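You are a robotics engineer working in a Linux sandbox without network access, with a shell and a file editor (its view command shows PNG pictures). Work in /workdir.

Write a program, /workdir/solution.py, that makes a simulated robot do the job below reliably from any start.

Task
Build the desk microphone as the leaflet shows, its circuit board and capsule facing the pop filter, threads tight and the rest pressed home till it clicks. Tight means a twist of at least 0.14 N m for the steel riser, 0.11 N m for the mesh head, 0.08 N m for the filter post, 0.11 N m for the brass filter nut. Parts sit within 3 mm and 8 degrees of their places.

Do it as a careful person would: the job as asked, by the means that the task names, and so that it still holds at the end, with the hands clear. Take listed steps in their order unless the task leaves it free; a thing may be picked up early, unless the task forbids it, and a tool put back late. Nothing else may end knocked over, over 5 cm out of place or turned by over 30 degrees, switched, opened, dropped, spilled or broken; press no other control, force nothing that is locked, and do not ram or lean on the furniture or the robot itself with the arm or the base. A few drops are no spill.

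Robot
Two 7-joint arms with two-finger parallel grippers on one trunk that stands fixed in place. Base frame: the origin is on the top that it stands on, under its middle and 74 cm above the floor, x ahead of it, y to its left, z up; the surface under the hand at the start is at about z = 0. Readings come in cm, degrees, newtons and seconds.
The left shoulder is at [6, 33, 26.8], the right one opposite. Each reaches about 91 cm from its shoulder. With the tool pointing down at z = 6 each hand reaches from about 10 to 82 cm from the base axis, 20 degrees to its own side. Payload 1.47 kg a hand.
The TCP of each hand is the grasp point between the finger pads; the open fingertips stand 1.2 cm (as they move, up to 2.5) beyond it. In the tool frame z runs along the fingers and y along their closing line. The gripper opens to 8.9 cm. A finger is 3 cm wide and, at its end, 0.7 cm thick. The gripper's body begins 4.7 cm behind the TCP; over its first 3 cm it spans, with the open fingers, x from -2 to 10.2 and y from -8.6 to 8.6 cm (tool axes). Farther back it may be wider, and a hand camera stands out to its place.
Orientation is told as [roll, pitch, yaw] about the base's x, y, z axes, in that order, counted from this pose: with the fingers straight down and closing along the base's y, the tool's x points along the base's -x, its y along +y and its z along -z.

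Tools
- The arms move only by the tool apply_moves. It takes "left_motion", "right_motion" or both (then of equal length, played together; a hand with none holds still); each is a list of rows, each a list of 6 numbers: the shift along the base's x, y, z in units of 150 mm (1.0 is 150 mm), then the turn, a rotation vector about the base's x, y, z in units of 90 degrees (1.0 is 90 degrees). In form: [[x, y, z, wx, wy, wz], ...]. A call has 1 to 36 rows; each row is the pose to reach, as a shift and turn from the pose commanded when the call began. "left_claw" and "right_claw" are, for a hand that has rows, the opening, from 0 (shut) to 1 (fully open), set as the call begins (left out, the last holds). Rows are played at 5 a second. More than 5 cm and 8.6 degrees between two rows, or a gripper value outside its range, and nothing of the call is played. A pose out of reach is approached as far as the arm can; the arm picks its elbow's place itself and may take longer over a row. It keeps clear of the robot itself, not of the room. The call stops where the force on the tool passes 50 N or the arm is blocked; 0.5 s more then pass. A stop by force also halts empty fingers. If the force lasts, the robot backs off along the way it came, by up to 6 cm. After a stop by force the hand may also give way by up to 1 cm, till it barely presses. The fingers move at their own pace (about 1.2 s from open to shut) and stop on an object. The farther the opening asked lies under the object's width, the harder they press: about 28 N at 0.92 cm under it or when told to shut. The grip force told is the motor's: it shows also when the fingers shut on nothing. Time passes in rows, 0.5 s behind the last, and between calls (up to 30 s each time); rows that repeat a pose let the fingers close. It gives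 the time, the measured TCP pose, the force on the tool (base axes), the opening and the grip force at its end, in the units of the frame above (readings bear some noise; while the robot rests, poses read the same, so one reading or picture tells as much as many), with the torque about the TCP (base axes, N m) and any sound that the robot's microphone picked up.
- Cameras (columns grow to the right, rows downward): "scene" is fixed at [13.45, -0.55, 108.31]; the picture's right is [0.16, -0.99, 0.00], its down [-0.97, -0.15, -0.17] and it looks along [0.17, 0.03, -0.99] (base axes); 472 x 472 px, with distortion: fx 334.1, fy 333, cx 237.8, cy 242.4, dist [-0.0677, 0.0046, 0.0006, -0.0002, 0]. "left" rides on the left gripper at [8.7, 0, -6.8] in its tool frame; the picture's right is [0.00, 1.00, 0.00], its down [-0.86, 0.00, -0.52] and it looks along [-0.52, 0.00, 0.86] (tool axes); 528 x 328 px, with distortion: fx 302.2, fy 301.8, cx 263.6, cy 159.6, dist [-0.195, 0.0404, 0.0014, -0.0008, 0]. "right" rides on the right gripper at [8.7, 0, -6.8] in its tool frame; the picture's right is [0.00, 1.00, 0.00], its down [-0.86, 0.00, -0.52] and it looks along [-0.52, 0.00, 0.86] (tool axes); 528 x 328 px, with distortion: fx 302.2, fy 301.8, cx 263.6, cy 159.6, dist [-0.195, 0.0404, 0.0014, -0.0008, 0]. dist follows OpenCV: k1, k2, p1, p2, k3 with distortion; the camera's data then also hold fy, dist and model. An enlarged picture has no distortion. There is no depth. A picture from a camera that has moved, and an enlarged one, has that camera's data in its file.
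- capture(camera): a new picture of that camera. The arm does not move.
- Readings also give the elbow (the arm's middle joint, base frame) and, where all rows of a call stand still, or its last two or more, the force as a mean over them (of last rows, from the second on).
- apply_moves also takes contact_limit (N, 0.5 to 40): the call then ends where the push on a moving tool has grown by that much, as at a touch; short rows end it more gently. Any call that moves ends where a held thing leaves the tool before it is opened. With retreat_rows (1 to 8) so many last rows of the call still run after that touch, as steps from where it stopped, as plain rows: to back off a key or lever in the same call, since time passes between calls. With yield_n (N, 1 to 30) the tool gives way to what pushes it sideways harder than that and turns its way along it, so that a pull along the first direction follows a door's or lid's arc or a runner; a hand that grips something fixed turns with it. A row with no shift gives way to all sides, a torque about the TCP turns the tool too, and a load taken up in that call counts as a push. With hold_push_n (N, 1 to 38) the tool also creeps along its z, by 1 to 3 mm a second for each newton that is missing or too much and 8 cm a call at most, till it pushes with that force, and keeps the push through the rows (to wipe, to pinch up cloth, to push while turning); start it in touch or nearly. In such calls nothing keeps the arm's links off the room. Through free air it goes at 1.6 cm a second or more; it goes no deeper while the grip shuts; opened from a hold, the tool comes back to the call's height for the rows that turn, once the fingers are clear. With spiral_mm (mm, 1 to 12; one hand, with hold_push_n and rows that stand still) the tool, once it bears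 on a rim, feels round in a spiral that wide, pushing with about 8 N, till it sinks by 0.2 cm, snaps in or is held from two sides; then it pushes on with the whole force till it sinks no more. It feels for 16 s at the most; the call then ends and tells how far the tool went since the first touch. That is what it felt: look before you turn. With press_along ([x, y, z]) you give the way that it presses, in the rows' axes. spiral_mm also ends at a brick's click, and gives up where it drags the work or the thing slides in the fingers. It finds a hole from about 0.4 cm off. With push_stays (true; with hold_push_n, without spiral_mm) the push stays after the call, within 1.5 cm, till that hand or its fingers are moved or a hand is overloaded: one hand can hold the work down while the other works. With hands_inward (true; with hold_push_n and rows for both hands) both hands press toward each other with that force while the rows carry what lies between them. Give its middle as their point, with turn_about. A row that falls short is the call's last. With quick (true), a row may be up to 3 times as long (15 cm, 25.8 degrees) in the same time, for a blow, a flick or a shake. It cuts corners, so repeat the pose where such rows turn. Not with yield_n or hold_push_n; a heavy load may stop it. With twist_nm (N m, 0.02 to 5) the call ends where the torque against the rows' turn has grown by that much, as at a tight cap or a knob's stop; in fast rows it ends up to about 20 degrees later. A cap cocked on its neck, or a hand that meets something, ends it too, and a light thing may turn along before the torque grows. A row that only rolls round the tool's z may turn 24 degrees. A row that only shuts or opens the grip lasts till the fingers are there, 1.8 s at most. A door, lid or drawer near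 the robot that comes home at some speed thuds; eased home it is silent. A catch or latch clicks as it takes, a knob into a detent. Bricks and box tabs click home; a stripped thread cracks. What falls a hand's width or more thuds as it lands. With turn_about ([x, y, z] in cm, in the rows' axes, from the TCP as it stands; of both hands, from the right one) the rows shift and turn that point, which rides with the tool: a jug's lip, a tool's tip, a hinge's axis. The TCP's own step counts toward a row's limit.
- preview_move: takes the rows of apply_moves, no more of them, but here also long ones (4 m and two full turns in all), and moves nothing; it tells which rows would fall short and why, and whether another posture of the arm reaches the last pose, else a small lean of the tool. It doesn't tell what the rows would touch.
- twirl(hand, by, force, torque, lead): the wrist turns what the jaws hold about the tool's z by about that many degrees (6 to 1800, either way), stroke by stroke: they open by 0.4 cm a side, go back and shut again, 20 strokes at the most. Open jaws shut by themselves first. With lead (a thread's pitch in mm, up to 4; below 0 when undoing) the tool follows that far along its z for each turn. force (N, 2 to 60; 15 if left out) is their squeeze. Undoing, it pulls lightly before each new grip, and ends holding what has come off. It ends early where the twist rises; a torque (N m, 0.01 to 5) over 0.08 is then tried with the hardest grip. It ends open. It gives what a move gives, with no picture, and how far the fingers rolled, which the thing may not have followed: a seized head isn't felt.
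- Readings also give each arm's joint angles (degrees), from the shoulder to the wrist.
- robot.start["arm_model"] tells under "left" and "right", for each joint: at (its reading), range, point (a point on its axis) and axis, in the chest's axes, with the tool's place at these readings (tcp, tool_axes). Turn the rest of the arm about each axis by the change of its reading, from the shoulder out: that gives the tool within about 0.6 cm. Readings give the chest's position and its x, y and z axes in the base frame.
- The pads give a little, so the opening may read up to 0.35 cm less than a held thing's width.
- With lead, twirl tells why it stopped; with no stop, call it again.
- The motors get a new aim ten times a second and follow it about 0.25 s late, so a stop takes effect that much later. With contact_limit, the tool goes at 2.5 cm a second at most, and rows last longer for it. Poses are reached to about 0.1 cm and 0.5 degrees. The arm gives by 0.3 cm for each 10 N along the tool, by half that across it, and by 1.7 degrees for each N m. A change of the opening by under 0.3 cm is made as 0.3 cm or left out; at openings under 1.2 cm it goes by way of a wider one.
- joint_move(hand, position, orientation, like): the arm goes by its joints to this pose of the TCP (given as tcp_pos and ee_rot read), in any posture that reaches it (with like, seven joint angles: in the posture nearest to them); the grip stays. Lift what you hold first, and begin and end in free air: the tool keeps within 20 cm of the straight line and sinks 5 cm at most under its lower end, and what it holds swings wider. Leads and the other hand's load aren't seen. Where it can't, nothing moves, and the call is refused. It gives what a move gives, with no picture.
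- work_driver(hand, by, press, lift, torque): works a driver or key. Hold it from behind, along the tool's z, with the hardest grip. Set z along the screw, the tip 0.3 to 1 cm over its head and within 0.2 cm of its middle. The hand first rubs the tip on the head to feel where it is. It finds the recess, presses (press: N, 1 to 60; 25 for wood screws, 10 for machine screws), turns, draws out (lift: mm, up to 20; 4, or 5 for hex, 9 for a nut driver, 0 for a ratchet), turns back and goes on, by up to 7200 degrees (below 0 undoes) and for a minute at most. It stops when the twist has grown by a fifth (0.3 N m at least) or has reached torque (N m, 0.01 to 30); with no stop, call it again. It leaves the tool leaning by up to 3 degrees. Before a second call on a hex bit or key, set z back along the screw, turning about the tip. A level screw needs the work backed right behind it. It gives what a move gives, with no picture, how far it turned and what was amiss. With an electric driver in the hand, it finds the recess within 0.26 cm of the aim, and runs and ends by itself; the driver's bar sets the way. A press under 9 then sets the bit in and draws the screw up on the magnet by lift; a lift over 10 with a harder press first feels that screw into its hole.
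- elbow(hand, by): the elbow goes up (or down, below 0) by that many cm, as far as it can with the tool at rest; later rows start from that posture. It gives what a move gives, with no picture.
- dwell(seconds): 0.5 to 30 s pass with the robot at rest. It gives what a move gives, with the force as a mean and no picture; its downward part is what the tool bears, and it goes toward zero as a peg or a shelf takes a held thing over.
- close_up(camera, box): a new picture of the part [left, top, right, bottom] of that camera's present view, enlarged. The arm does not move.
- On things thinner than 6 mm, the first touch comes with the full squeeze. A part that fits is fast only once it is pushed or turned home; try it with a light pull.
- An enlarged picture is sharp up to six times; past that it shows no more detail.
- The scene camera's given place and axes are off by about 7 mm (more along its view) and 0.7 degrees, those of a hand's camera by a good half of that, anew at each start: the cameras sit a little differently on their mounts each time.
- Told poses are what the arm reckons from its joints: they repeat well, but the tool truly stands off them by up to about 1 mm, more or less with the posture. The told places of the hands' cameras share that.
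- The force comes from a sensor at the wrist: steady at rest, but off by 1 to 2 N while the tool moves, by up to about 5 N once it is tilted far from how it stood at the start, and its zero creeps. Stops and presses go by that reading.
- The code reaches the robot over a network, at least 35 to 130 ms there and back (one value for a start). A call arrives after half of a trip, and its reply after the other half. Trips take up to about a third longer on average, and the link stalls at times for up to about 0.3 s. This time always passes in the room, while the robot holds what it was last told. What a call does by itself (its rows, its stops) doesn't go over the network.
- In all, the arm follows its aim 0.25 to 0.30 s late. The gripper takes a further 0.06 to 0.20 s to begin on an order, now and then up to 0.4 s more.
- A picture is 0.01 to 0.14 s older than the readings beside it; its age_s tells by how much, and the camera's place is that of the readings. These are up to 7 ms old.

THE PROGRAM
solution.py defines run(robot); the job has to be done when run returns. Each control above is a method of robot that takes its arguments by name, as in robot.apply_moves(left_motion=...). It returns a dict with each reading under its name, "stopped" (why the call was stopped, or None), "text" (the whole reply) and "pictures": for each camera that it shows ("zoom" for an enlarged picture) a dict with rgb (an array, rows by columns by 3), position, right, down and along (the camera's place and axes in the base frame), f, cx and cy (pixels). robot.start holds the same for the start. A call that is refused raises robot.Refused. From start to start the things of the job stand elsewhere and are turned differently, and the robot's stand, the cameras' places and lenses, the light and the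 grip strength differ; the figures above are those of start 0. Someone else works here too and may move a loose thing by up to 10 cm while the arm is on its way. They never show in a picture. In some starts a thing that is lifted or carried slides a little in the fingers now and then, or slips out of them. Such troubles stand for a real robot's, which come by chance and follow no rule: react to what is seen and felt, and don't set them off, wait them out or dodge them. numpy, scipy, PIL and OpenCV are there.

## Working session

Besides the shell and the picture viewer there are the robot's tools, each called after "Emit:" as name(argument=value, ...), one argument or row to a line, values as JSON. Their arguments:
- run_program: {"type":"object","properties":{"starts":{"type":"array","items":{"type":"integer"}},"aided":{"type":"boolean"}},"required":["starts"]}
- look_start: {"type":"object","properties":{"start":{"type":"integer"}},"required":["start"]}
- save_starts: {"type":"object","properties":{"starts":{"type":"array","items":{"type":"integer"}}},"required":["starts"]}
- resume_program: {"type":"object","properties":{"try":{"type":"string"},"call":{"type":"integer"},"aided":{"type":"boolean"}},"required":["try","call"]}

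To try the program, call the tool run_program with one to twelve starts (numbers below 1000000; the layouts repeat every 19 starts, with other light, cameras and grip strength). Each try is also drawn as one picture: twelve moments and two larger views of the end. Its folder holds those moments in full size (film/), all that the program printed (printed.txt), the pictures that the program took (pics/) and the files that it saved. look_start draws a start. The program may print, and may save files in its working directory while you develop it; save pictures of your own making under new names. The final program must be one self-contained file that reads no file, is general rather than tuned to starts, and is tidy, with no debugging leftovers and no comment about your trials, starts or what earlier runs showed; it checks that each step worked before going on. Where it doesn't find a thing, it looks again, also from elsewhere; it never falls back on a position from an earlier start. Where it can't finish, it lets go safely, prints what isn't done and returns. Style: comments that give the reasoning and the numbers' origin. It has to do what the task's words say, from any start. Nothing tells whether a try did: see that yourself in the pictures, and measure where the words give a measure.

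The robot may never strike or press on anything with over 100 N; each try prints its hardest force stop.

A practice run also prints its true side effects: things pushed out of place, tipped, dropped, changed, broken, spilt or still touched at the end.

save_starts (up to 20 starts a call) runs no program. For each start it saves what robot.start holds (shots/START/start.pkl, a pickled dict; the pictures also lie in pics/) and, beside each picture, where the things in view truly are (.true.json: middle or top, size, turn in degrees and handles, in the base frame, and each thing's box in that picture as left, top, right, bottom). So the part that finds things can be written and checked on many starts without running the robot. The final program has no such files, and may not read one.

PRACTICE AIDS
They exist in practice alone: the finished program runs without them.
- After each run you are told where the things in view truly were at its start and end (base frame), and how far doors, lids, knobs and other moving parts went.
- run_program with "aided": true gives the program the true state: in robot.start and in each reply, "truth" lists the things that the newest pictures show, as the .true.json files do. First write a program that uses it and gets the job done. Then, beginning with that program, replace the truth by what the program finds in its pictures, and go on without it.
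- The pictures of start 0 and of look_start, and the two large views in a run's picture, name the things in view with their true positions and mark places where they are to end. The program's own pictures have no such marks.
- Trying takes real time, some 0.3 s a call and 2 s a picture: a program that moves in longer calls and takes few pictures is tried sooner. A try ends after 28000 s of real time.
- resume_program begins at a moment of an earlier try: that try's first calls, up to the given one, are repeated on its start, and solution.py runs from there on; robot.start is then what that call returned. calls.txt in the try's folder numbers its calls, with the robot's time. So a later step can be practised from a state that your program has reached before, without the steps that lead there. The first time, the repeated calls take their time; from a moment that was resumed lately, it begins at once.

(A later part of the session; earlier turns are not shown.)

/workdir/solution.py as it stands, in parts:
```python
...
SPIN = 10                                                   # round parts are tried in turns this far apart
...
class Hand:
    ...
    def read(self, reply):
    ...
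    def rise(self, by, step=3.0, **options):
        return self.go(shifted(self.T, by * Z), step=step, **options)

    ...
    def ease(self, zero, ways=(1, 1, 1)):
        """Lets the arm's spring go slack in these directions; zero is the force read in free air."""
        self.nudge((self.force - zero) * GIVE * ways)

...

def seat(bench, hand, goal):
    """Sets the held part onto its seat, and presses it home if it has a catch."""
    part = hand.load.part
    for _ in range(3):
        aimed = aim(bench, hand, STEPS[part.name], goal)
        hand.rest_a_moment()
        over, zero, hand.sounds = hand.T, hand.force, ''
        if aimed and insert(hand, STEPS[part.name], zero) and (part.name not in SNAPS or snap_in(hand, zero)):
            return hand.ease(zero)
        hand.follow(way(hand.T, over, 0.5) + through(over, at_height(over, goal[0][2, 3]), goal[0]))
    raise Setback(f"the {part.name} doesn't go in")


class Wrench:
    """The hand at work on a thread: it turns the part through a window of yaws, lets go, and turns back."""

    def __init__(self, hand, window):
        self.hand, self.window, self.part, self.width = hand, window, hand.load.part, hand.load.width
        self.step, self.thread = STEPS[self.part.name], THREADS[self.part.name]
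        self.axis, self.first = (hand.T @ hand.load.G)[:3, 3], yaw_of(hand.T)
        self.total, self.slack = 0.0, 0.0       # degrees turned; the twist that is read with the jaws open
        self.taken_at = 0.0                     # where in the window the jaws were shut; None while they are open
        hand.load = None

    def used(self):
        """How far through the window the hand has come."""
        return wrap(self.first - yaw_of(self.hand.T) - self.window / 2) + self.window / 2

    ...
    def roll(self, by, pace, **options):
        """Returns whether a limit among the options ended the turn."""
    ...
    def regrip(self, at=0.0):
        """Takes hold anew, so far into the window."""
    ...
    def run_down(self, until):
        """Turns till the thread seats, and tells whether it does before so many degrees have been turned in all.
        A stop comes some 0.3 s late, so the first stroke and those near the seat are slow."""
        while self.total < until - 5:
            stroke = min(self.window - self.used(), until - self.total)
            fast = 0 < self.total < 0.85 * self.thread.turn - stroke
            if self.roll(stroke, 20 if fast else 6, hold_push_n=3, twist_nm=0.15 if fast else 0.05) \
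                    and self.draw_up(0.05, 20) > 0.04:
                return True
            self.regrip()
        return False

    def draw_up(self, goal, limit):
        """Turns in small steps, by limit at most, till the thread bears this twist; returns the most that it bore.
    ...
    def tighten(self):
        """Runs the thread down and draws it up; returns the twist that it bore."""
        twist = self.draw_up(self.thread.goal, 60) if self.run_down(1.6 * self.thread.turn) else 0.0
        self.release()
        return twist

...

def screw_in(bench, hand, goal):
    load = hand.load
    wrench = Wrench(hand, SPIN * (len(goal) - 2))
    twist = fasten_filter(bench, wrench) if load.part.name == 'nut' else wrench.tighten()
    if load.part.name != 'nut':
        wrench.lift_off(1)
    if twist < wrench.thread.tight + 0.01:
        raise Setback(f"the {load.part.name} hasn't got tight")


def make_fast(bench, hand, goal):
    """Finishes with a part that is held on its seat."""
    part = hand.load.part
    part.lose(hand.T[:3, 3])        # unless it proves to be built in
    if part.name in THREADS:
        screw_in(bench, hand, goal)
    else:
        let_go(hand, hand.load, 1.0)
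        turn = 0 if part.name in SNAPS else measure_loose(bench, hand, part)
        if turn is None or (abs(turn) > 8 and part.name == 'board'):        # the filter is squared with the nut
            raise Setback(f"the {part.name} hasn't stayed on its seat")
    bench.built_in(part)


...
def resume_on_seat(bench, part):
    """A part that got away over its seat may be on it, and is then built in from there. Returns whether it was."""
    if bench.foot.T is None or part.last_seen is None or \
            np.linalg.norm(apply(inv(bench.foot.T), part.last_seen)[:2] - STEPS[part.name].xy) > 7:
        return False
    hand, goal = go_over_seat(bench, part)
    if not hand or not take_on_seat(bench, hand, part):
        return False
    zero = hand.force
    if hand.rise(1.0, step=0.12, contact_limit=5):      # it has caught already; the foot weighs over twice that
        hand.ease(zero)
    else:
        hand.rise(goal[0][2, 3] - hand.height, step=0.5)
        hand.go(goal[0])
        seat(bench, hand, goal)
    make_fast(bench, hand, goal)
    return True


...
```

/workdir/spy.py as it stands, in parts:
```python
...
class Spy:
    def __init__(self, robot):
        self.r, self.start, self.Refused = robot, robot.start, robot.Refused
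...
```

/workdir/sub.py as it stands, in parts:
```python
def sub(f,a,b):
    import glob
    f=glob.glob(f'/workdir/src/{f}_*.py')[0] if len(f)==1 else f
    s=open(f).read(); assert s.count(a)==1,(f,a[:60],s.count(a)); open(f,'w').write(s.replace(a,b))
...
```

```bash
cd /workdir && cp -r src /tmp/src_056 && grep -n "Thread\|THREADS" src/c_parts.py && sed -n '/^# Threads\|^Thread/,+14p' src/c_parts.py | head -40; cat sub.py; cat src/n_run.py
```

```text
def sub(f,a,b):
    import glob
    f=glob.glob(f'/workdir/src/{f}_*.py')[0] if len(f)==1 else f
    s=open(f).read(); assert s.count(a)==1,(f,a[:60],s.count(a)); open(f,'w').write(s.replace(a,b))
def between(f,a,b,new):
    import glob
    f=glob.glob(f'/workdir/src/{f}_*.py')[0] if len(f)==1 else f
    s=open(f).read(); assert s.count(a)==1,(f,a,s.count(a)); i=s.index(a); j=s.index(b,i+1) if b else len(s); open(f,'w').write(s[:i]+new+s[j:])
# ======================================================================================
# The job.
# ======================================================================================
def hindrances(bench, part):
    """The part itself, and then the parts near it or near its seat, the nearest first."""
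    places = np.array([part.centre(), apply(bench.foot.T, [*STEPS[part.name].xy, 0])])
    spans = {other: cdist([other.centre()], places).min() - other.height for other in bench.loose if other.T is not None}
    return sorted((other for other in spans if spans[other] < 18), key=lambda other: (other is not part, spans[other]))


def locate(bench, part):
    bench.search()
    for needed in (bench.foot, part):
        if needed.T is None:
            raise GiveUp(f"the {needed.name} can't be found")


def set_aside(bench, part):
    """Puts a part down on a free spot, upright if it can be turned on the way. Returns whether there is a way to."""
    locate(bench, part)
    for wary, grips in product((25, 5)[:1 + bool(part.shunned)], (next_grips, shifting_grips)):
        plan = plan_taking(bench, part, grips, bench_goals, wary)
        if plan:
            take(bench, plan)
            put_down(bench, plan.hand)
            return True
    return False


def advance(bench, part, cleared):
    """Does the next thing that the part needs: it is built in, or turned upright, or room is made for that."""
    if part.T is None and resume_on_seat(bench, part):
        return None
    locate(bench, part)
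    ready = part.tilt() < 5
    plan = plan_taking(bench, part, next_grips, seat_goals if ready else bench_goals)
    if plan:
        take(bench, plan)
        return (build_in if ready else put_down)(bench, plan.hand)
    for other in hindrances(bench, part):
        if cleared.count(other) < (3 if other is part else 1) and set_aside(bench, other):
            return cleared.append(other)
        if bench.look_round(part.centre()):
            return None
    raise GiveUp(f'there is no way to take the {part.name}')


def shut_in(bench):
    """The parts that the growing microphone would leave no room to take."""
    later, found = copy.copy(bench), []
    later.foot, later.loose, later.seats = copy.copy(bench.foot), list(bench.loose), {}
    for part in bench.loose:
        if part.T is not None and later.seats and np.linalg.norm(part.centre() - bench.foot.centre()) < 22 \
                and not plan_taking(later, part, next_grips, bench_goals):
            found.append(part)
        later.built_in(part)
    return found


def attempt(bench, action, *arguments):
    """Does something, beginning with both hands empty. Returns whether it went through."""
    try:
        for hand in bench.hands:
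            if hand.load:
                put_down(bench, hand)
        action(bench, *arguments)
        return True
    except Setback as setback:
        print(f'Setback: {setback}.')
        return False


def work_on(bench, part):
    cleared = []
    for _ in range(20):
        attempt(bench, advance, part, cleared)
        if part in bench.seats:
            return
    raise GiveUp(f'the {part.name} could not be built in')


def leave(bench):
    """Sets down whatever is still held, and takes both hands away."""
    for hand in bench.hands:
        with suppress(Setback):
            if hand.load:
                lower(hand, hand.height)
                let_go(hand, hand.load, 1.6)
        with suppress(Setback):
            bench.park(hand)


def run(robot):
    bench = Bench(robot)
    try:
        bench.survey()
        bench.search()
        for part in shut_in(bench) if bench.foot.T is not None else ():
            any(attempt(bench, set_aside, part) for _ in range(6))
        for part in list(bench.loose):
            work_on(bench, part)
    except (GiveUp, Setback) as reason:
        print(f'Not done: {reason}. Not built in: {", ".join(part.name for part in bench.loose)}.')
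    finally:
        leave(bench)
```

```bash
cd /workdir && grep -n "THREADS =" -B8 -A8 src/*.py | cut -c1-220
```

```text
src/k_plan.py-22-    'filter': Step(POST_XY, 13.75, 13.75, 16.0, 21.5, 0.56, 3.9),
src/k_plan.py-23-    'nut': Step(POST_XY, 14.9, 15.4, 16.0, 18.7, 2.0, 0.55),
src/k_plan.py-24-}
src/k_plan.py-25-SNAPS = ('mount', 'frame', 'deck', 'capsule')       # the other plain parts have no catch, and lie home by their weight
src/k_plan.py-26-
src/k_plan.py-27-# turn: degrees till it seats;  stroke: the longest one;  rate: N m for each degree from there on (all felt by hand);
src/k_plan.py-28-# tight: the task's twist;  goal: the twist aimed at, half as much again, which is about what the fingers can bear.
src/k_plan.py-29-Thread = namedtuple('Thread', 'turn stroke rate tight goal')
src/k_plan.py:30:THREADS = {'riser': Thread(1060, 150, 0.01, 0.14, 0.2), 'head': Thread(1060, 150, 0.02, 0.11, 0.18),
src/k_plan.py-31-           'post': Thread(1060, 150, 0.01, 0.08, 0.18), 'nut': Thread(2160, 60, 0.015, 0.11, 0.16)}
src/k_plan.py-32-
src/k_plan.py-33-# Where a part that is out of upright is taken to be turned: a stretch of even width near its balance point.
src/k_plan.py-34-WAISTS = {'riser': (0, 0, 2.6), 'mount': (0, 0, 0.9), 'frame': (0, 0, 1.25), 'board': (0, 0, 2.8),
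src/k_plan.py-35-          'sleeve': (0, 0, 2.5), 'deck': (0, 0, 1.2), 'capsule': (0, 0, 2.45), 'ring': (0, 0, 0.3),
src/k_plan.py-36-          'head': (0, 0, 3.0), 'post': (0, 0, 5.0), 'filter': (0, -5.62, 4.38), 'nut': (0, 0, 0.9)}
src/k_plan.py-37-STEEPEST = 66           # degrees of the tool's pitch on the bench; at 68 its cable guard touches
src/k_plan.py-38-LEAST_SLACK = 0.8       # cm by which the jaws are at least wider than a part as they pass it
```

```bash
cd /workdir && python3 - <<'E'
from sub import *
sub('m','''    def __init__(self, hand, window):
        self.hand, self.window, self.part, self.width = hand, window, hand.load.part, hand.load.width
''','''    def __init__(self, hand, window, caught):
        self.hand, self.window, self.part, self.width = hand, window, hand.load.part, hand.load.width
        self.caught = caught                    # the thread has been begun before, so it may seat at any time
''')
sub('m','''        """Turns till the thread seats, and tells whether it does before so many degrees have been turned in all.
        A stop comes some 0.3 s late, so the first stroke and those near the seat are slow."""
        while self.total < until - 5:
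            stroke = min(self.window - self.used(), until - self.total)
            fast = 0 < self.total < 0.85 * self.thread.turn - stroke
            if self.roll(stroke, 20 if fast else 6, hold_push_n=3, twist_nm=0.15 if fast else 0.05) \\
                    and self.draw_up(0.05, 20) > 0.04:
                return True
            self.regrip()
        return False
''','''        """Turns till the thread seats, and returns the twist that it bears then, or 0 if it is still free when so many
        degrees have been turned in all. A stop comes some 0.3 s late, so the first stroke and those near the seat are slow."""
        while self.total < until - 5:
            stroke = min(self.window - self.used(), until - self.total)
            fast = not self.caught and 0 < self.total < 0.85 * self.thread.turn - stroke
            if self.roll(stroke, 20 if fast else 6, hold_push_n=3, twist_nm=0.15 if fast else 0.05):
                twist = self.draw_up(0.05, 20)
                if twist > 0.04:
                    return twist
            self.regrip()
        return 0.0
''')
sub('m','''        twist = self.draw_up(self.thread.goal, 60) if self.run_down(1.6 * self.thread.turn) else 0.0
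''','''        twist = self.run_down(1.6 * self.thread.turn)
        if 0 < twist < self.thread.goal:        # more than that would turn the threads beneath, with all that is on them
            twist = self.draw_up(self.thread.goal, 60)
''')
sub('m','''def screw_in(bench, hand, goal):
    load = hand.load
    wrench = Wrench(hand, SPIN * (len(goal) - 2))
''','''def screw_in(bench, hand, goal, caught):
    load = hand.load
    wrench = Wrench(hand, SPIN * (len(goal) - 2), caught)
''')
sub('m','''def make_fast(bench, hand, goal):''','''def make_fast(bench, hand, goal, caught=False):''')
sub('m','''        screw_in(bench, hand, goal)
''','''        screw_in(bench, hand, goal, caught)
''')
sub('m','''    if hand.rise(1.0, step=0.12, contact_limit=5):      # it has caught already; the foot weighs over twice that
        hand.ease(zero)
''','''    caught = bool(hand.rise(1.0, step=0.12, contact_limit=5))       # the foot weighs over twice that
    if caught:
        hand.ease(zero)
''')
sub('m','''        seat(bench, hand, goal)
    make_fast(bench, hand, goal)
    return True''','''        seat(bench, hand, goal)
    make_fast(bench, hand, goal, caught)
    return True''')
E
sed -n '80,200p' spy.py | grep -n "run_down\|tighten\|make_fast\|screw_in" | cut -c1-220; cat mk2.sh; cat rep.sh; ./mk2.sh spy.py; python3 -c "import ast;ast.parse(open('solution.py').read())"; awk 'length>130' src/*.py | wc -l
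```

```text
10:spy_on(None, 'make_fast', None, lambda r, pre, b, h, g: _built(r, pre, b, h))
18:spy_on(Wrench, 'tighten', None, lambda r, pre, w: log('   turned', w.part.name, round(w.total), 'twist %.3f' % r))
20:for _n in ('run_down', 'draw_up', 'regrip', 'back_off'): spy_on(Wrench, _n)
#!/bin/sh
# ./mk2.sh [extra files] -> solution.py = src pieces + extras
cd /workdir; cat src/[a-z]_*.py "$@" > solution.py
#!/bin/sh
# rep.sh RUN : the program's prints (but seated/turned), events, per start
for d in runs/$1_start*; do echo "== $d"; grep -E '##|ON SEAT|ROUND|LANDED|CRASH|HEARD|STOP|MOVES|NO CLICK|shut in \[.+\]|END' $d/log.txt | grep -vE 'MOVES filter.*make_fast|STOP.*left the tool' | cut -c1-170; done
0
```

```bash
cd /workdir && sed -i "s/spy_on(None, 'make_fast', None, lambda r, pre, b, h, g: /spy_on(None, 'make_fast', None, lambda r, pre, b, h, *a: /" spy.py && ./mk2.sh spy.py && grep -n "spy_on(None, 'make_fast'" solution.py | cut -c1-150
```

```text
2437:spy_on(None, 'make_fast', None, lambda r, pre, b, h, *a: _built(r, pre, b, h))
```

Emit:
run_program(
  starts=[237,256,257,258,259,260,261,262,263,264,265,267],
  aided=true,
)

```text
start 237: the program ran to its end; ended at 1891 s after 1085 calls; force stops 0; side effects: none; picture: runs/057_start237/film.png
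truly, at the start (base frame, cm): cast microphone foot middle [17.3, -13.1, 1.4], turned -12.0 degrees; circuit board middle [32.5, 8.3, 2.0], turned -14.0 degrees; blue body sleeve middle [44.7, 40.3, 2.5], turned 61.0 degrees; red trim ring middle [21.7, -26.6, 0.3], turned -137.0 degrees; pop filter middle [24.4, -34.9, 3.9], turned -74.0 degrees; steel riser middle [45.6, -14.3, 1.1], turned 86.0 degrees; shock mount middle [18.6, 14.7, 1.3], turned 78.0 degrees; microphone frame middle [11.5, 0.6, 2.0], turned -86.0 degrees; copper capsule deck middle [11.4, -25.3, 1.4], turned 85.0 degrees; gold capsule middle [44.5, -32.2, 0.7], turned -129.0 degrees; mesh head middle [27.5, -46.9, 2.1], turned -44.0 degrees; filter post middle [41.9, -24.8, 7.2], turned -74.0 degrees; brass filter nut middle [30.5, -18.2, 0.7], turned -62.0 degrees; leaflet middle [63.2, 10.6, 13.3], turned -90.0 degrees; solder station heat knob middle [58.0, -54.1, 2.8], turned to 0.0 degrees (shut 0.0, open 270.0); solder station middle [65.2, -60.2, 6.8], turned -100.0 degrees
truly, at the end (base frame, cm): cast microphone foot middle [17.3, -13.1, 1.4], turned -12.0 degrees; blue body sleeve middle [15.3, -13.7, 11.8], turned 49.0 degrees; red trim ring middle [15.3, -13.7, 14.9], turned -109.0 degrees; pop filter middle [23.3, -13.7, 17.7], turned -11.0 degrees; steel riser middle [15.3, -13.7, 4.1], turned -60.0 degrees; shock mount middle [15.3, -13.7, 6.9], turned 66.0 degrees; microphone frame middle [15.3, -13.7, 10.6], turned 168.0 degrees; copper capsule deck middle [15.3, -13.7, 15.3], turned 73.0 degrees; mesh head middle [15.3, -13.7, 17.9], turned -43.0 degrees; filter post middle [24.1, -9.8, 8.8], turned 24.0 degrees; brass filter nut middle [24.1, -9.8, 15.6], turned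 58.0 degrees
truly, parts that move: solder station heat knob turns from 0 (shut) to 270 (open) degrees: 0 at the start, 0 to 0 on the way, 0 at the end

start 256: the program ran to its end; ended at 1703 s after 1010 calls; force stops 0; side effects: none; picture: runs/057_start256/film.png
truly, at the start (base frame, cm): cast microphone foot middle [17.3, -13.1, 1.4], turned -12.0 degrees; circuit board middle [32.5, 8.3, 2.0], turned -14.0 degrees; blue body sleeve middle [44.7, 40.3, 2.5], turned 61.0 degrees; red trim ring middle [21.7, -26.6, 0.3], turned -137.0 degrees; pop filter middle [24.4, -34.9, 3.9], turned -74.0 degrees; steel riser middle [45.6, -14.3, 1.1], turned 86.0 degrees; shock mount middle [18.6, 14.7, 1.3], turned 78.0 degrees; microphone frame middle [11.5, 0.6, 2.0], turned -86.0 degrees; gold capsule middle [44.5, -32.2, 0.7], turned -129.0 degrees; mesh head middle [27.5, -46.9, 2.1], turned -44.0 degrees; filter post middle [41.9, -24.8, 7.2], turned -74.0 degrees; brass filter nut middle [30.5, -18.2, 0.7], turned -62.0 degrees; leaflet middle [63.2, 10.6, 13.3], turned -90.0 degrees; solder station heat knob middle [58.0, -54.1, 2.8], turned to 0.0 degrees (shut 0.0, open 270.0)
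truly, at the end (base frame, cm): cast microphone foot middle [17.3, -13.1, 1.4], turned -12.0 degrees; blue body sleeve middle [15.2, -13.7, 11.8], turned 49.0 degrees; red trim ring middle [15.2, -13.7, 14.9], turned -108.0 degrees; pop filter middle [23.3, -13.6, 17.7], turned -11.0 degrees; steel riser middle [15.2, -13.7, 4.1], turned -83.0 degrees; shock mount middle [15.2, -13.7, 6.9], turned 66.0 degrees; microphone frame middle [15.2, -13.7, 10.6], turned -12.0 degrees; copper capsule deck middle [15.2, -13.7, 15.3], turned 73.0 degrees; mesh head middle [15.2, -13.7, 17.9], turned -44.0 degrees; filter post middle [24.0, -9.8, 8.8], turned -70.0 degrees; brass filter nut middle [24.0, -9.8, 15.6], turned -111.0 degrees
truly, parts that move: solder station heat knob turns from 0 (shut) to 270 (open) degrees: 0 at the start, 0 to 0 on the way, 0 at the end

start 257: the program ran to its end; ended at 1596 s after 938 calls; force stops 0; side effects: none; picture: runs/057_start257/film.png
truly, at the start (base frame, cm): cast microphone foot middle [28.2, 2.2, 1.4], turned -106.0 degrees; blue body sleeve middle [27.6, 43.7, 2.5], turned -161.0 degrees; red trim ring middle [17.5, -43.0, 0.3], turned 28.0 degrees; pop filter middle [49.8, -2.5, 3.9], turned -164.0 degrees; steel riser middle [15.7, 25.8, 1.1], turned -159.0 degrees; shock mount middle [38.8, 20.3, 1.3], turned 71.0 degrees; copper capsule deck middle [25.7, -32.0, 1.4], turned -88.0 degrees; gold capsule middle [43.0, -35.9, 0.7], turned -169.0 degrees; filter post middle [39.0, -14.6, 7.2], turned -80.0 degrees; brass filter nut middle [29.2, -25.1, 0.7], turned -172.0 degrees; solder station heat knob middle [58.0, -49.1, 2.8], turned to 0.0 degrees (shut 0.0, open 270.0); solder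 station middle [65.2, -55.2, 6.8], turned -100.0 degrees; leaflet middle [61.5, 28.3, 13.3], turned -91.0 degrees
truly, at the end (base frame, cm): cast microphone foot middle [28.2, 2.2, 1.4], turned -106.0 degrees; blue body sleeve middle [27.8, 4.3, 11.8], turned 93.0 degrees; red trim ring middle [27.7, 4.4, 14.9], turned -170.0 degrees; pop filter middle [27.2, -3.7, 17.7], turned -106.0 degrees; steel riser middle [27.8, 4.3, 4.1], turned 53.0 degrees; shock mount middle [27.8, 4.3, 6.9], turned -36.0 degrees; microphone frame middle [27.8, 4.3, 10.6], turned -107.0 degrees; copper capsule deck middle [27.8, 4.3, 15.3], turned 166.0 degrees; mesh head middle [27.8, 4.3, 17.9], turned -63.0 degrees; filter post middle [31.0, -4.7, 8.8], turned -86.0 degrees; brass filter nut middle [31.0, -4.7, 15.6], turned -29.0 degrees
truly, parts that move: solder station heat knob turns from 0 (shut) to 270 (open) degrees: 0 at the start, 0 to 0 on the way, 0 at the end

start 258: the program ran to its end; ended at 1558 s after 930 calls; force stops 0; side effects: none; picture: runs/057_start258/film.png
truly, at the start (base frame, cm): cast microphone foot middle [17.1, 9.2, 1.4], turned 160.0 degrees; circuit board middle [44.0, 16.5, 2.0], turned -58.0 degrees; blue body sleeve middle [39.5, 32.4, 2.5], turned -42.0 degrees; red trim ring middle [36.6, -8.8, 0.3], turned 145.0 degrees; pop filter middle [10.4, -20.5, 3.9], turned -160.0 degrees; steel riser middle [31.6, 26.8, 1.1], turned -151.0 degrees; shock mount middle [21.5, -9.5, 1.3], turned 135.0 degrees; microphone frame middle [47.3, 5.3, 2.0], turned 74.0 degrees; copper capsule deck middle [34.5, 0.6, 1.4], turned -24.0 degrees; gold capsule middle [36.4, -33.1, 0.7], turned 172.0 degrees; mesh head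 middle [55.9, -16.0, 2.1], turned -14.0 degrees; filter post middle [42.8, -16.6, 7.2], turned -124.0 degrees; brass filter nut middle [29.8, -20.0, 0.7], turned 11.0 degrees; leaflet middle [67.2, 14.4, 13.3], turned -89.0 degrees
truly, at the end (base frame, cm): cast microphone foot middle [17.0, 9.1, 1.4], turned 159.0 degrees; blue body sleeve middle [19.2, 9.4, 11.8], turned 117.0 degrees; red trim ring middle [19.1, 9.4, 14.9], turned -56.0 degrees; pop filter middle [11.1, 10.6, 17.7], turned 160.0 degrees; steel riser middle [19.1, 9.4, 4.1], turned 75.0 degrees; shock mount middle [19.1, 9.4, 6.9], turned -65.0 degrees; microphone frame middle [19.1, 9.4, 10.6], turned -21.0 degrees; copper capsule deck middle [19.1, 9.4, 15.3], turned 134.0 degrees; mesh head middle [19.1, 9.4, 17.9], turned -14.0 degrees; filter post middle [9.9, 6.9, 8.8], turned -94.0 degrees; brass filter nut middle [9.9, 6.9, 15.6], turned 115.0 degrees
truly, parts that move: solder station heat knob turns from 0 (shut) to 270 (open) degrees: 0 at the start, 0 to 0 on the way, 0 at the end

start 259: the program ran to its end; ended at 1574 s after 925 calls; force stops 0; side effects: none; picture: runs/057_start259/film.png
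truly, at the start (base frame, cm): cast microphone foot middle [33.4, -4.0, 1.4], turned -94.0 degrees; circuit board middle [47.3, -1.0, 2.0], turned 101.0 degrees; blue body sleeve middle [37.5, 15.1, 2.5], turned 9.0 degrees; red trim ring middle [38.5, -28.8, 0.3], turned -75.0 degrees; pop filter middle [56.8, -33.9, 3.9], turned 60.0 degrees; steel riser middle [26.4, -22.5, 1.1], turned 39.0 degrees; shock mount middle [55.0, -6.3, 1.3], turned -9.0 degrees; microphone frame middle [48.5, 8.2, 2.0], turned 72.0 degrees; copper capsule deck middle [20.9, -7.4, 1.4], turned 159.0 degrees; gold capsule middle [37.5, -19.9, 0.7], turned 51.0 degrees; mesh head middle [44.1, -9.0, 2.1], turned -92.0 degrees; filter post middle [49.2, -16.4, 7.2], turned -94.0 degrees; brass filter nut middle [40.0, -51.8, 0.7], turned -52.0 degrees; leaflet middle [67.1, 19.9, 13.3], turned -89.0 degrees; solder station heat knob middle [63.0, -54.1, 2.8], turned to 0.0 degrees (shut 0.0, open 270.0)
truly, at the end (base frame, cm): cast microphone foot middle [33.4, -4.1, 1.4], turned -95.0 degrees; circuit board middle [32.6, -2.1, 11.8], turned -95.0 degrees; blue body sleeve middle [32.6, -2.1, 11.8], turned -86.0 degrees; red trim ring middle [32.6, -2.1, 14.9], turned -171.0 degrees; pop filter middle [33.5, -10.1, 17.7], turned -94.0 degrees; steel riser middle [32.6, -2.1, 4.1], turned 139.0 degrees; shock mount middle [32.6, -2.1, 6.9], turned -107.0 degrees; microphone frame middle [32.6, -2.1, 10.6], turned -96.0 degrees; copper capsule deck middle [32.6, -2.1, 15.3], turned 63.0 degrees; mesh head middle [32.6, -2.1, 17.9], turned 94.0 degrees; filter post middle [37.5, -10.3, 8.8], turned -89.0 degrees; brass filter nut middle [37.5, -10.3, 15.6], turned -25.0 degrees
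truly, parts that move: solder station heat knob turns from 0 (shut) to 270 (open) degrees: 0 at the start, 0 to 0 on the way, 0 at the end

start 260: the program ran to its end; ended at 1475 s after 839 calls; force stops 0; side effects: none; picture: runs/057_start260/film.png
truly, at the start (base frame, cm): cast microphone foot middle [41.1, 6.7, 1.4], turned -17.0 degrees; circuit board middle [21.4, -1.5, 2.0], turned 165.0 degrees; blue body sleeve middle [23.6, 43.0, 2.5], turned 6.0 degrees; red trim ring middle [16.7, -21.7, 0.3], turned 23.0 degrees; pop filter middle [28.6, -27.4, 3.9], turned 30.0 degrees; steel riser middle [43.7, 24.4, 1.1], turned 159.0 degrees; shock mount middle [41.1, 35.1, 1.3], turned 51.0 degrees; microphone frame middle [30.6, 29.9, 2.0], turned 30.0 degrees; copper capsule deck middle [24.6, 16.8, 1.4], turned 67.0 degrees; gold capsule middle [29.9, -8.6, 0.7], turned 122.0 degrees; mesh head middle [49.1, -20.5, 2.1], turned -112.0 degrees; filter post middle [53.6, -9.7, 7.2], turned -110.0 degrees; brass filter nut middle [21.2, 4.1, 0.7], turned -83.0 degrees; leaflet middle [66.7, 25.8, 13.3], turned -90.0 degrees; solder station heat knob middle [63.0, -44.1, 2.8], turned to 0.0 degrees (shut 0.0, open 270.0)
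truly, at the end (base frame, cm): cast microphone foot middle [41.1, 6.6, 1.4], turned -16.0 degrees; blue body sleeve middle [39.1, 6.2, 11.8], turned -14.0 degrees; red trim ring middle [39.1, 6.2, 14.9], turned 5.0 degrees; pop filter middle [47.1, 5.6, 17.7], turned -16.0 degrees; steel riser middle [39.0, 6.2, 4.1], turned 78.0 degrees; shock mount middle [39.0, 6.2, 6.9], turned 35.0 degrees; microphone frame middle [39.0, 6.2, 10.6], turned 163.0 degrees; copper capsule deck middle [39.0, 6.2, 15.3], turned 50.0 degrees; gold capsule middle [39.0, 6.2, 17.8], turned 163.0 degrees; mesh head middle [39.0, 6.2, 17.9], turned -58.0 degrees; filter post middle [48.1, 9.4, 8.8], turned -117.0 degrees; brass filter nut middle [48.1, 9.4, 15.6], turned -77.0 degrees
truly, parts that move: solder station heat knob turns from 0 (shut) to 270 (open) degrees: 0 at the start, 0 to 0 on the way, 0 at the end

start 261: the program ran to its end; ended at 1541 s after 906 calls; force stops 0; side effects: none; picture: runs/057_start261/film.png
truly, at the start (base frame, cm): cast microphone foot middle [41.9, -0.4, 1.4], turned 175.0 degrees; circuit board middle [42.0, 10.5, 2.0], turned 28.0 degrees; blue body sleeve middle [22.9, 10.7, 2.5], turned -112.0 degrees; pop filter middle [38.7, -20.0, 3.9], turned -164.0 degrees; steel riser middle [18.0, -2.3, 1.1], turned 83.0 degrees; shock mount middle [25.9, 41.7, 1.3], turned -147.0 degrees; microphone frame middle [45.1, 17.7, 2.0], turned -129.0 degrees; copper capsule deck middle [22.2, -12.5, 1.4], turned 18.0 degrees; gold capsule middle [49.1, -15.3, 0.7], turned -66.0 degrees; mesh head middle [27.0, -24.4, 2.1], turned -93.0 degrees; filter post middle [55.8, -2.0, 7.2], turned -113.0 degrees; brass filter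 nut middle [56.7, -27.7, 0.7], turned 164.0 degrees; solder station heat knob middle [63.0, -44.1, 2.8], turned to 0.0 degrees (shut 0.0, open 270.0); leaflet middle [63.4, 25.4, 13.3], turned -88.0 degrees; solder station middle [70.2, -50.2, 6.8], turned -100.0 degrees
truly, at the end (base frame, cm): cast microphone foot middle [41.9, -0.4, 1.4], turned 174.0 degrees; blue body sleeve middle [43.9, 0.3, 11.8], turned 63.0 degrees; red trim ring middle [43.9, 0.3, 14.9], turned 112.0 degrees; pop filter middle [35.9, -0.6, 17.7], turned 175.0 degrees; steel riser middle [43.9, 0.4, 4.1], turned 42.0 degrees; shock mount middle [43.9, 0.4, 6.9], turned 128.0 degrees; microphone frame middle [43.9, 0.4, 10.6], turned 174.0 degrees; copper capsule deck middle [43.9, 0.4, 15.3], turned -168.0 degrees; gold capsule middle [43.9, 0.4, 17.8], turned -5.0 degrees; mesh head middle [43.9, 0.4, 17.9], turned 69.0 degrees; filter post middle [35.6, -4.4, 8.8], turned 112.0 degrees; brass filter nut middle [35.6, -4.4, 15.6], turned 65.0 degrees
truly, parts that move: solder station heat knob turns from 0 (shut) to 270 (open) degrees: 0 at the start, 0 to 0 on the way, 0 at the end

start 262: the program ran to its end; ended at 1483 s after 895 calls; force stops 0; side effects: none; picture: runs/057_start262/film.png
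truly, at the start (base frame, cm): cast microphone foot middle [39.4, 1.2, 1.4], turned -156.0 degrees; circuit board middle [36.6, 35.2, 2.0], turned 179.0 degrees; blue body sleeve middle [38.4, 51.7, 2.5], turned 53.0 degrees; red trim ring middle [18.2, 10.4, 0.3], turned 125.0 degrees; pop filter middle [22.9, -29.6, 3.9], turned -12.0 degrees; steel riser middle [27.2, 19.5, 1.1], turned -7.0 degrees; shock mount middle [15.0, 22.1, 1.3], turned 118.0 degrees; microphone frame middle [40.9, 25.4, 2.0], turned 94.0 degrees; copper capsule deck middle [24.5, -16.5, 1.4], turned -60.0 degrees; gold capsule middle [46.6, -23.0, 0.7], turned -83.0 degrees; mesh head middle [14.8, -23.9, 2.1], turned 37.0 degrees; filter post middle [52.3, -12.8, 7.2], turned -57.0 degrees; brass filter nut middle [26.5, -9.5, 0.7], turned 81.0 degrees; leaflet middle [64.0, 17.4, 13.3], turned -93.0 degrees; solder station heat knob middle [63.0, -44.1, 2.8], turned to 0.0 degrees (shut 0.0, open 270.0)
truly, at the end (base frame, cm): cast microphone foot middle [39.5, 1.2, 1.4], turned -156.0 degrees; blue body sleeve middle [40.8, 2.9, 11.8], turned -104.0 degrees; red trim ring middle [40.8, 2.9, 14.9], turned -31.0 degrees; pop filter middle [34.2, -1.8, 17.7], turned -156.0 degrees; steel riser middle [40.8, 2.9, 4.1], turned 64.0 degrees; shock mount middle [40.8, 2.9, 6.9], turned -38.0 degrees; microphone frame middle [40.8, 2.9, 10.6], turned -157.0 degrees; copper capsule deck middle [40.8, 2.9, 15.3], turned 163.0 degrees; mesh head middle [40.8, 2.9, 17.9], turned 75.0 degrees; filter post middle [35.9, -5.4, 8.8], turned -33.0 degrees; brass filter nut middle [35.9, -5.4, 15.6], turned 78.0 degrees
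truly, parts that move: solder station heat knob turns from 0 (shut) to 270 (open) degrees: 0 at the start, 0 to 0 on the way, 0 at the end

start 263: the program ran to its end; ended at 1507 s after 859 calls; force stops 0; side effects: none; picture: runs/057_start263/film.png
truly, at the start (base frame, cm): cast microphone foot middle [31.4, -3.7, 1.4], turned -138.0 degrees; circuit board middle [23.9, 18.7, 2.0], turned 77.0 degrees; blue body sleeve middle [35.2, 20.5, 2.5], turned 84.0 degrees; red trim ring middle [25.3, -28.6, 0.3], turned -110.0 degrees; pop filter middle [48.7, -16.8, 3.9], turned 104.0 degrees; steel riser middle [48.4, 2.2, 1.1], turned -149.0 degrees; shock mount middle [41.6, 28.8, 1.3], turned -58.0 degrees; microphone frame middle [21.8, 33.6, 2.0], turned -26.0 degrees; copper capsule deck middle [33.0, -26.8, 1.4], turned 74.0 degrees; gold capsule middle [43.8, -26.0, 0.7], turned 94.0 degrees; mesh head middle [64.3, -8.8, 2.1], turned 75.0 degrees; filter post middle [55.1, -6.8, 7.2], turned -83.0 degrees; brass filter nut middle [28.9, -20.1, 0.7], turned -36.0 degrees; solder station heat knob middle [63.0, -44.1, 2.8], turned to 0.0 degrees (shut 0.0, open 270.0); solder station middle [70.2, -50.2, 6.8], turned -100.0 degrees; leaflet middle [67.9, 25.9, 13.3], turned -90.0 degrees
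truly, at the end (base frame, cm): cast microphone foot middle [31.4, -3.7, 1.4], turned -138.0 degrees; blue body sleeve middle [32.2, -1.7, 11.8], turned -54.0 degrees; red trim ring middle [32.2, -1.7, 14.9], turned 113.0 degrees; pop filter middle [27.4, -8.2, 17.7], turned -137.0 degrees; steel riser middle [32.2, -1.7, 4.1], turned -138.0 degrees; shock mount middle [32.2, -1.7, 6.9], turned 163.0 degrees; microphone frame middle [32.2, -1.7, 10.6], turned 42.0 degrees; copper capsule deck middle [32.2, -1.7, 15.3], turned -64.0 degrees; mesh head middle [32.2, -1.7, 17.9], turned 29.0 degrees; filter post middle [30.1, -11.1, 8.8], turned -101.0 degrees; brass filter nut middle [30.1, -11.1, 15.6], turned -24.0 degrees
truly, parts that move: solder station heat knob turns from 0 (shut) to 270 (open) degrees: 0 at the start, 0 to 0 on the way, 0 at the end

start 264: the program ran to its end; ended at 1391 s after 833 calls; force stops 0; side effects: none; picture: runs/057_start264/film.png
truly, at the start (base frame, cm): cast microphone foot middle [24.4, 9.2, 1.4], turned 3.0 degrees; circuit board middle [17.0, 24.1, 2.0], turned 0.0 degrees; blue body sleeve middle [9.2, 7.4, 2.5], turned -33.0 degrees; red trim ring middle [38.3, 6.3, 0.3], turned -65.0 degrees; pop filter middle [48.2, -23.1, 3.9], turned 130.0 degrees; steel riser middle [41.8, -0.1, 1.1], turned 174.0 degrees; shock mount middle [49.5, 33.2, 1.3], turned 142.0 degrees; microphone frame middle [38.1, 18.9, 2.0], turned -28.0 degrees; copper capsule deck middle [23.1, -2.7, 1.4], turned -21.0 degrees; gold capsule middle [31.3, -4.5, 0.7], turned 44.0 degrees; mesh head middle [8.9, -8.0, 2.1], turned -77.0 degrees; filter post middle [48.1, -6.3, 7.2], turned -122.0 degrees; brass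 filter nut middle [49.0, -40.5, 0.7], turned 136.0 degrees; leaflet middle [67.0, 16.5, 13.3], turned -93.0 degrees
truly, at the end (base frame, cm): cast microphone foot middle [24.4, 9.2, 1.4], turned 3.0 degrees; blue body sleeve middle [22.6, 8.1, 11.8], turned -30.0 degrees; red trim ring middle [22.5, 8.1, 14.9], turned -62.0 degrees; pop filter middle [30.3, 10.2, 17.7], turned 3.0 degrees; steel riser middle [22.6, 8.1, 4.1], turned -170.0 degrees; shock mount middle [22.6, 8.1, 6.9], turned 144.0 degrees; microphone frame middle [22.6, 8.1, 10.6], turned -175.0 degrees; copper capsule deck middle [22.6, 8.1, 15.3], turned -19.0 degrees; gold capsule middle [22.6, 8.1, 17.8], turned -177.0 degrees; mesh head middle [22.6, 8.1, 17.9], turned -177.0 degrees; filter post middle [30.1, 14.1, 8.8], turned -29.0 degrees; brass filter nut middle [30.1, 14.1, 15.6], turned -130.0 degrees
truly, parts that move: solder station heat knob turns from 0 (shut) to 270 (open) degrees: 0 at the start, 0 to 0 on the way, 0 at the end

start 265: the program ran to its end; ended at 1636 s after 957 calls; force stops 0; side effects: none; picture: runs/057_start265/film.png
truly, at the start (base frame, cm): cast microphone foot middle [20.5, -1.2, 1.4], turned -5.0 degrees; circuit board middle [34.2, 28.0, 2.0], turned 169.0 degrees; blue body sleeve middle [34.7, 11.7, 2.5], turned 63.0 degrees; red trim ring middle [19.9, -32.9, 0.3], turned 170.0 degrees; steel riser middle [14.6, 15.1, 1.1], turned -159.0 degrees; shock mount middle [34.9, 36.6, 1.3], turned 161.0 degrees; microphone frame middle [34.4, -5.8, 2.0], turned -56.0 degrees; copper capsule deck middle [43.2, -13.6, 1.4], turned -110.0 degrees; gold capsule middle [36.5, 4.6, 0.7], turned -103.0 degrees; mesh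 head middle [10.1, -19.6, 2.1], turned -12.0 degrees; filter post middle [26.6, -24.3, 7.2], turned -86.0 degrees; brass filter nut middle [24.6, -14.5, 0.7], turned -4.0 degrees; leaflet middle [58.5, 14.9, 13.3], turned -90.0 degrees; solder station heat knob middle [53.0, -54.1, 2.8], turned to 0.0 degrees (shut 0.0, open 270.0); solder station middle [60.2, -60.2, 6.8], turned -100.0 degrees
truly, at the end (base frame, cm): cast microphone foot middle [20.5, -1.2, 1.4], turned -6.0 degrees; blue body sleeve middle [18.5, -2.0, 11.8], turned 57.0 degrees; red trim ring middle [18.5, -2.0, 14.9], turned -171.0 degrees; pop filter middle [26.5, -1.1, 17.7], turned -5.0 degrees; steel riser middle [18.5, -2.0, 4.1], turned 40.0 degrees; shock mount middle [18.5, -2.0, 6.9], turned 156.0 degrees; microphone frame middle [18.5, -2.0, 10.6], turned 174.0 degrees; mesh head middle [18.5, -2.0, 17.9], turned -26.0 degrees; filter post middle [26.8, 2.8, 8.8], turned 9.0 degrees; brass filter nut middle [26.8, 2.8, 15.6], turned -27.0 degrees
truly, parts that move: solder station heat knob turns from 0 (shut) to 270 (open) degrees: 0 at the start, 0 to 0 on the way, 0 at the end

start 267: the program ran to its end; ended at 1509 s after 913 calls; force stops 0; side effects: none; picture: runs/057_start267/film.png
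truly, at the start (base frame, cm): cast microphone foot middle [42.6, 23.4, 1.4], turned 80.0 degrees; circuit board middle [40.4, 47.5, 2.0], turned 36.0 degrees; blue body sleeve middle [26.0, 57.3, 2.5], turned -3.0 degrees; red trim ring middle [53.2, 6.7, 0.3], turned -71.0 degrees; pop filter middle [43.4, 9.1, 3.9], turned 101.0 degrees; steel riser middle [48.3, 51.7, 1.1], turned 106.0 degrees; shock mount middle [30.0, 39.7, 1.3], turned -138.0 degrees; microphone frame middle [30.7, 4.3, 2.0], turned 83.0 degrees; copper capsule deck middle [27.4, 26.4, 1.4], turned 99.0 degrees; gold capsule middle [20.3, -5.8, 0.7], turned -163.0 degrees; mesh head middle [46.2, -14.7, 2.1], turned 142.0 degrees; filter post middle [36.9, -0.2, 7.2], turned -83.0 degrees; brass filter nut middle [23.2, -17.3, 0.7], turned 99.0 degrees; leaflet middle [67.8, 33.6, 13.3], turned -88.0 degrees; solder station heat knob middle [63.0, -34.1, 2.8], turned to 0.0 degrees (shut 0.0, open 270.0)
truly, at the end (base frame, cm): cast microphone foot middle [42.6, 23.4, 1.4], turned 80.0 degrees; blue body sleeve middle [43.2, 21.4, 11.8], turned 74.0 degrees; red trim ring middle [43.2, 21.4, 14.9], turned 10.0 degrees; pop filter middle [42.9, 29.4, 17.7], turned 81.0 degrees; steel riser middle [43.2, 21.4, 4.1], turned -94.0 degrees; shock mount middle [43.2, 21.4, 6.9], turned -58.0 degrees; microphone frame middle [43.2, 21.4, 10.6], turned 81.0 degrees; copper capsule deck middle [43.2, 21.4, 15.3], turned 179.0 degrees; mesh head middle [43.2, 21.4, 17.9], turned -100.0 degrees; filter post middle [39.0, 30.0, 8.8], turned 88.0 degrees; brass filter nut middle [39.0, 30.0, 15.6], turned 154.0 degrees
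truly, parts that move: solder station heat knob turns from 0 (shut) to 270 (open) degrees: 0 at the start, 0 to 0 on the way, 0 at the end
```

```bash
cd /workdir && ./rep.sh 057 | cut -c1-150; for d in runs/057_start*; do echo "$(basename $d) $(grep -h 'turned' $d/log.txt | sed 's/.*turned \([a-z]*\) \([0-9]*\) twist/\1/' | tr '\n' ' ') $(grep -h FINAL $d/log.txt | grep -o 'frame [^;]*\|board [^;]*\|capsule [^;]*\|filter [^;]*' | sed 's/ t[0-9]*//' | tr '\n' ' ')"; done
```

```text
== runs/057_start237
[164 301s]    shut in ['frame', 'deck']
[170 314s]    MOVES frame [11.5, 0.6, 2.0] -> [9.3, 9.3, 2.4] tilt 80 take
[171 314s]    MOVES frame [9.3, 9.3, 2.4] -> [10.1, 10.6, 1.8] tilt 97 take/look
[172 314s]    MOVES frame [10.1, 10.6, 1.8] -> [10.0, 11.1, 1.9] tilt 90 take/look/confirm/identify
[172 314s] ## Setback: the frame has been moved.
[614 1112s] ## Setback: the right arm didn't get to where it was sent.
[627 1135s]    ON SEAT head True [15.2, -13.7, 18.1]
[1085 1890s] END real 1664 s cpu 107 s 199 views
== runs/057_start256
[129 220s]    shut in ['frame', 'deck']
[158 274s] ## Setback: the deck has been moved.
[336 590s]    MOVES frame [31.9, 21.0, 3.3] -> [33.8, 26.0, 3.3] tilt 0 take
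[338 590s]    MOVES frame [33.8, 26.0, 3.3] -> [34.0, 26.5, 3.3] tilt 0 take/look/confirm/identify
[339 590s]    MOVES frame [34.0, 26.5, 3.3] -> [34.7, 28.4, 3.3] tilt 0 take/look/identify
[339 590s] ## Setback: the frame has been moved.
[604 1017s] ## Setback: the right arm didn't get to where it was sent.
[617 1040s]    ON SEAT head True [15.2, -13.7, 18.2]
[1010 1703s] END real 1502 s cpu 93 s 190 views
== runs/057_start257
[51 74s] ## Setback: the right arm can't take the riser that way.
[53 80s] ## Setback: the right arm can't take the riser that way.
[313 544s]    MOVES sleeve [27.6, 43.7, 2.5] -> [29.5, 38.3, 2.5] tilt 0 take
[315 544s] ## Setback: the sleeve has been moved.
[938 1596s] END real 1396 s cpu 84 s 143 views
== runs/057_start258
[930 1558s] END real 1404 s cpu 74 s 126 views
== runs/057_start259
[46 63s]    shut in ['capsule', 'head']
[240 422s]    MOVES frame [44.0, 27.0, 3.3] -> [39.0, 28.6, 3.3] tilt 0 take
[241 422s]    MOVES frame [39.0, 28.6, 3.3] -> [37.1, 29.2, 3.3] tilt 0 take/look
[242 422s]    MOVES frame [37.1, 29.2, 3.3] -> [36.2, 29.5, 3.3] tilt 0 take/look/confirm/identify
[242 422s] ## Setback: the frame has been moved.
[261 447s] ## Setback: the frame slipped out of the fingers.
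[663 1147s] ## Setback: the filter slipped out of the fingers.
[925 1574s] END real 1425 s cpu 74 s 142 views
== runs/057_start260
[839 1475s] END real 1304 s cpu 66 s 122 views
== runs/057_start261
[906 1541s] END real 1418 s cpu 82 s 133 views
== runs/057_start262
[439 725s]    HEARD heard: thud put_down/carry
[440 727s]    HEARD heard: thud put_down/carry
[440 727s] ## Setback: the head slipped out of the fingers.
[895 1483s] END real 1361 s cpu 70 s 130 views
== runs/057_start263
[859 1507s] END real 1326 s cpu 59 s 124 views
== runs/057_start264
[232 392s] ## Setback: the right arm can't take the board that way.
[833 1391s] END real 1268 s cpu 59 s 117 views
== runs/057_start265
[77 125s]    shut in ['head']
[80 144s] ## Setback: the left arm can't take the head that way.
[82 149s] ## Setback: the left arm can't take the head that way.
[397 708s] ## Setback: the capsule slipped out of the fingers.
[454 792s] ## Setback: the ring slipped out of the fingers.
[957 1636s] END real 1434 s cpu 83 s 152 views
== runs/057_start267
[272 451s]    MOVES sleeve [26.0, 57.3, 2.5] -> [28.0, 63.6, 2.5] tilt 0 take
[275 456s] ## Setback: the jaws missed the sleeve.
[913 1508s] END real 1358 s cpu 73 s 127 views
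057_start237 riser 0.220 head 0.190 post 0.180 nut 0.160  frame [ 0.1 -0.   0. ] y0 board [-0.1  0.1  0. ] y0 capsule [ 0.1 -0.   0. ] y0 filter [ 0.1 -0.   0.1] y1 
057_start256 riser 0.210 head 0.190 post 0.160 nut 0.180  frame [-0. -0.  0.] y0 board [-0. -0.  0.] y0 capsule [-0. -0.  0.] y0 filter [0.1 0.1 0.1] y1 
057_start257 riser 0.210 head 0.180 post 0.170 nut 0.190  frame [-0.  0.  0.] y-1 board [-0.  0.  0.] y-1 capsule [-0.  0.  0.] y0 filter [ 0.  -0.   0.1] y0 
057_start258 riser 0.210 head 0.210 post 0.180 nut 0.160  frame [ 0. -0.  0.] y0 board [ 0.1 -0.1  0. ] y0 capsule [ 0. -0.  0.] y0 filter [0.1 0.  0.1] y1 
057_start259 riser 0.200 head 0.180 post 0.190 nut 0.170  frame [-0.  0.  0.] y-1 board [-0.  0.  0.] y0 capsule [-0.  0.  0.] y0 filter [ 0.1 -0.1  0.1] y1 
057_start260 riser 0.220 head 0.200 post 0.180 nut 0.160  frame [-0.  0.  0.] y-1 board [0.1 0.1 0. ] y-1 capsule [-0.  0.  0.] y-1 filter [ 0.1 -0.   0.1] y0 
057_start261 riser 0.210 head 0.190 post 0.170 nut 0.190  frame [-0. -0.  0.] y0 board [-0. -0.  0.] y0 capsule [-0. -0.  0.] y1 filter [0.  0.1 0.1] y1 
057_start262 riser 0.230 head 0.210 post 0.170 nut 0.170  frame [ 0. -0.  0.] y-1 board [0.1 0.1 0. ] y-1 capsule [ 0. -0.  0.] y-1 filter [ 0.2 -0.1  0.1] y0 
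057_start263 riser 0.210 head 0.200 post 0.200 nut 0.180  frame [-0.  0.  0.] y0 board [-0.  0.  0.] y-1 capsule [-0.  0.  0.] y0 filter [ 0.1 -0.   0.1] y1 
057_start264 riser 0.230 head 0.190 post 0.180 nut 0.170  frame [ 0. -0.  0.] y2 board [ 0. -0.  0.] y2 capsule [ 0. -0.  0.] y0 filter [ 0.  -0.   0.1] y0 
057_start265 riser 0.220 head 0.180 post 0.160 nut 0.160  frame [-0. -0.  0.] y0 board [-0. -0.  0.] y2 capsule [-0. -0.  0.] y1 filter [0.1 0.  0.1] y1 
057_start267 riser 0.230 head 0.190 post 0.180 nut 0.160  frame [0.  0.1 0. ] y1 board [0.  0.1 0. ] y0 capsule [0.  0.1 0. ] y0 filter [0.1 0.1 0.1] y1 
```

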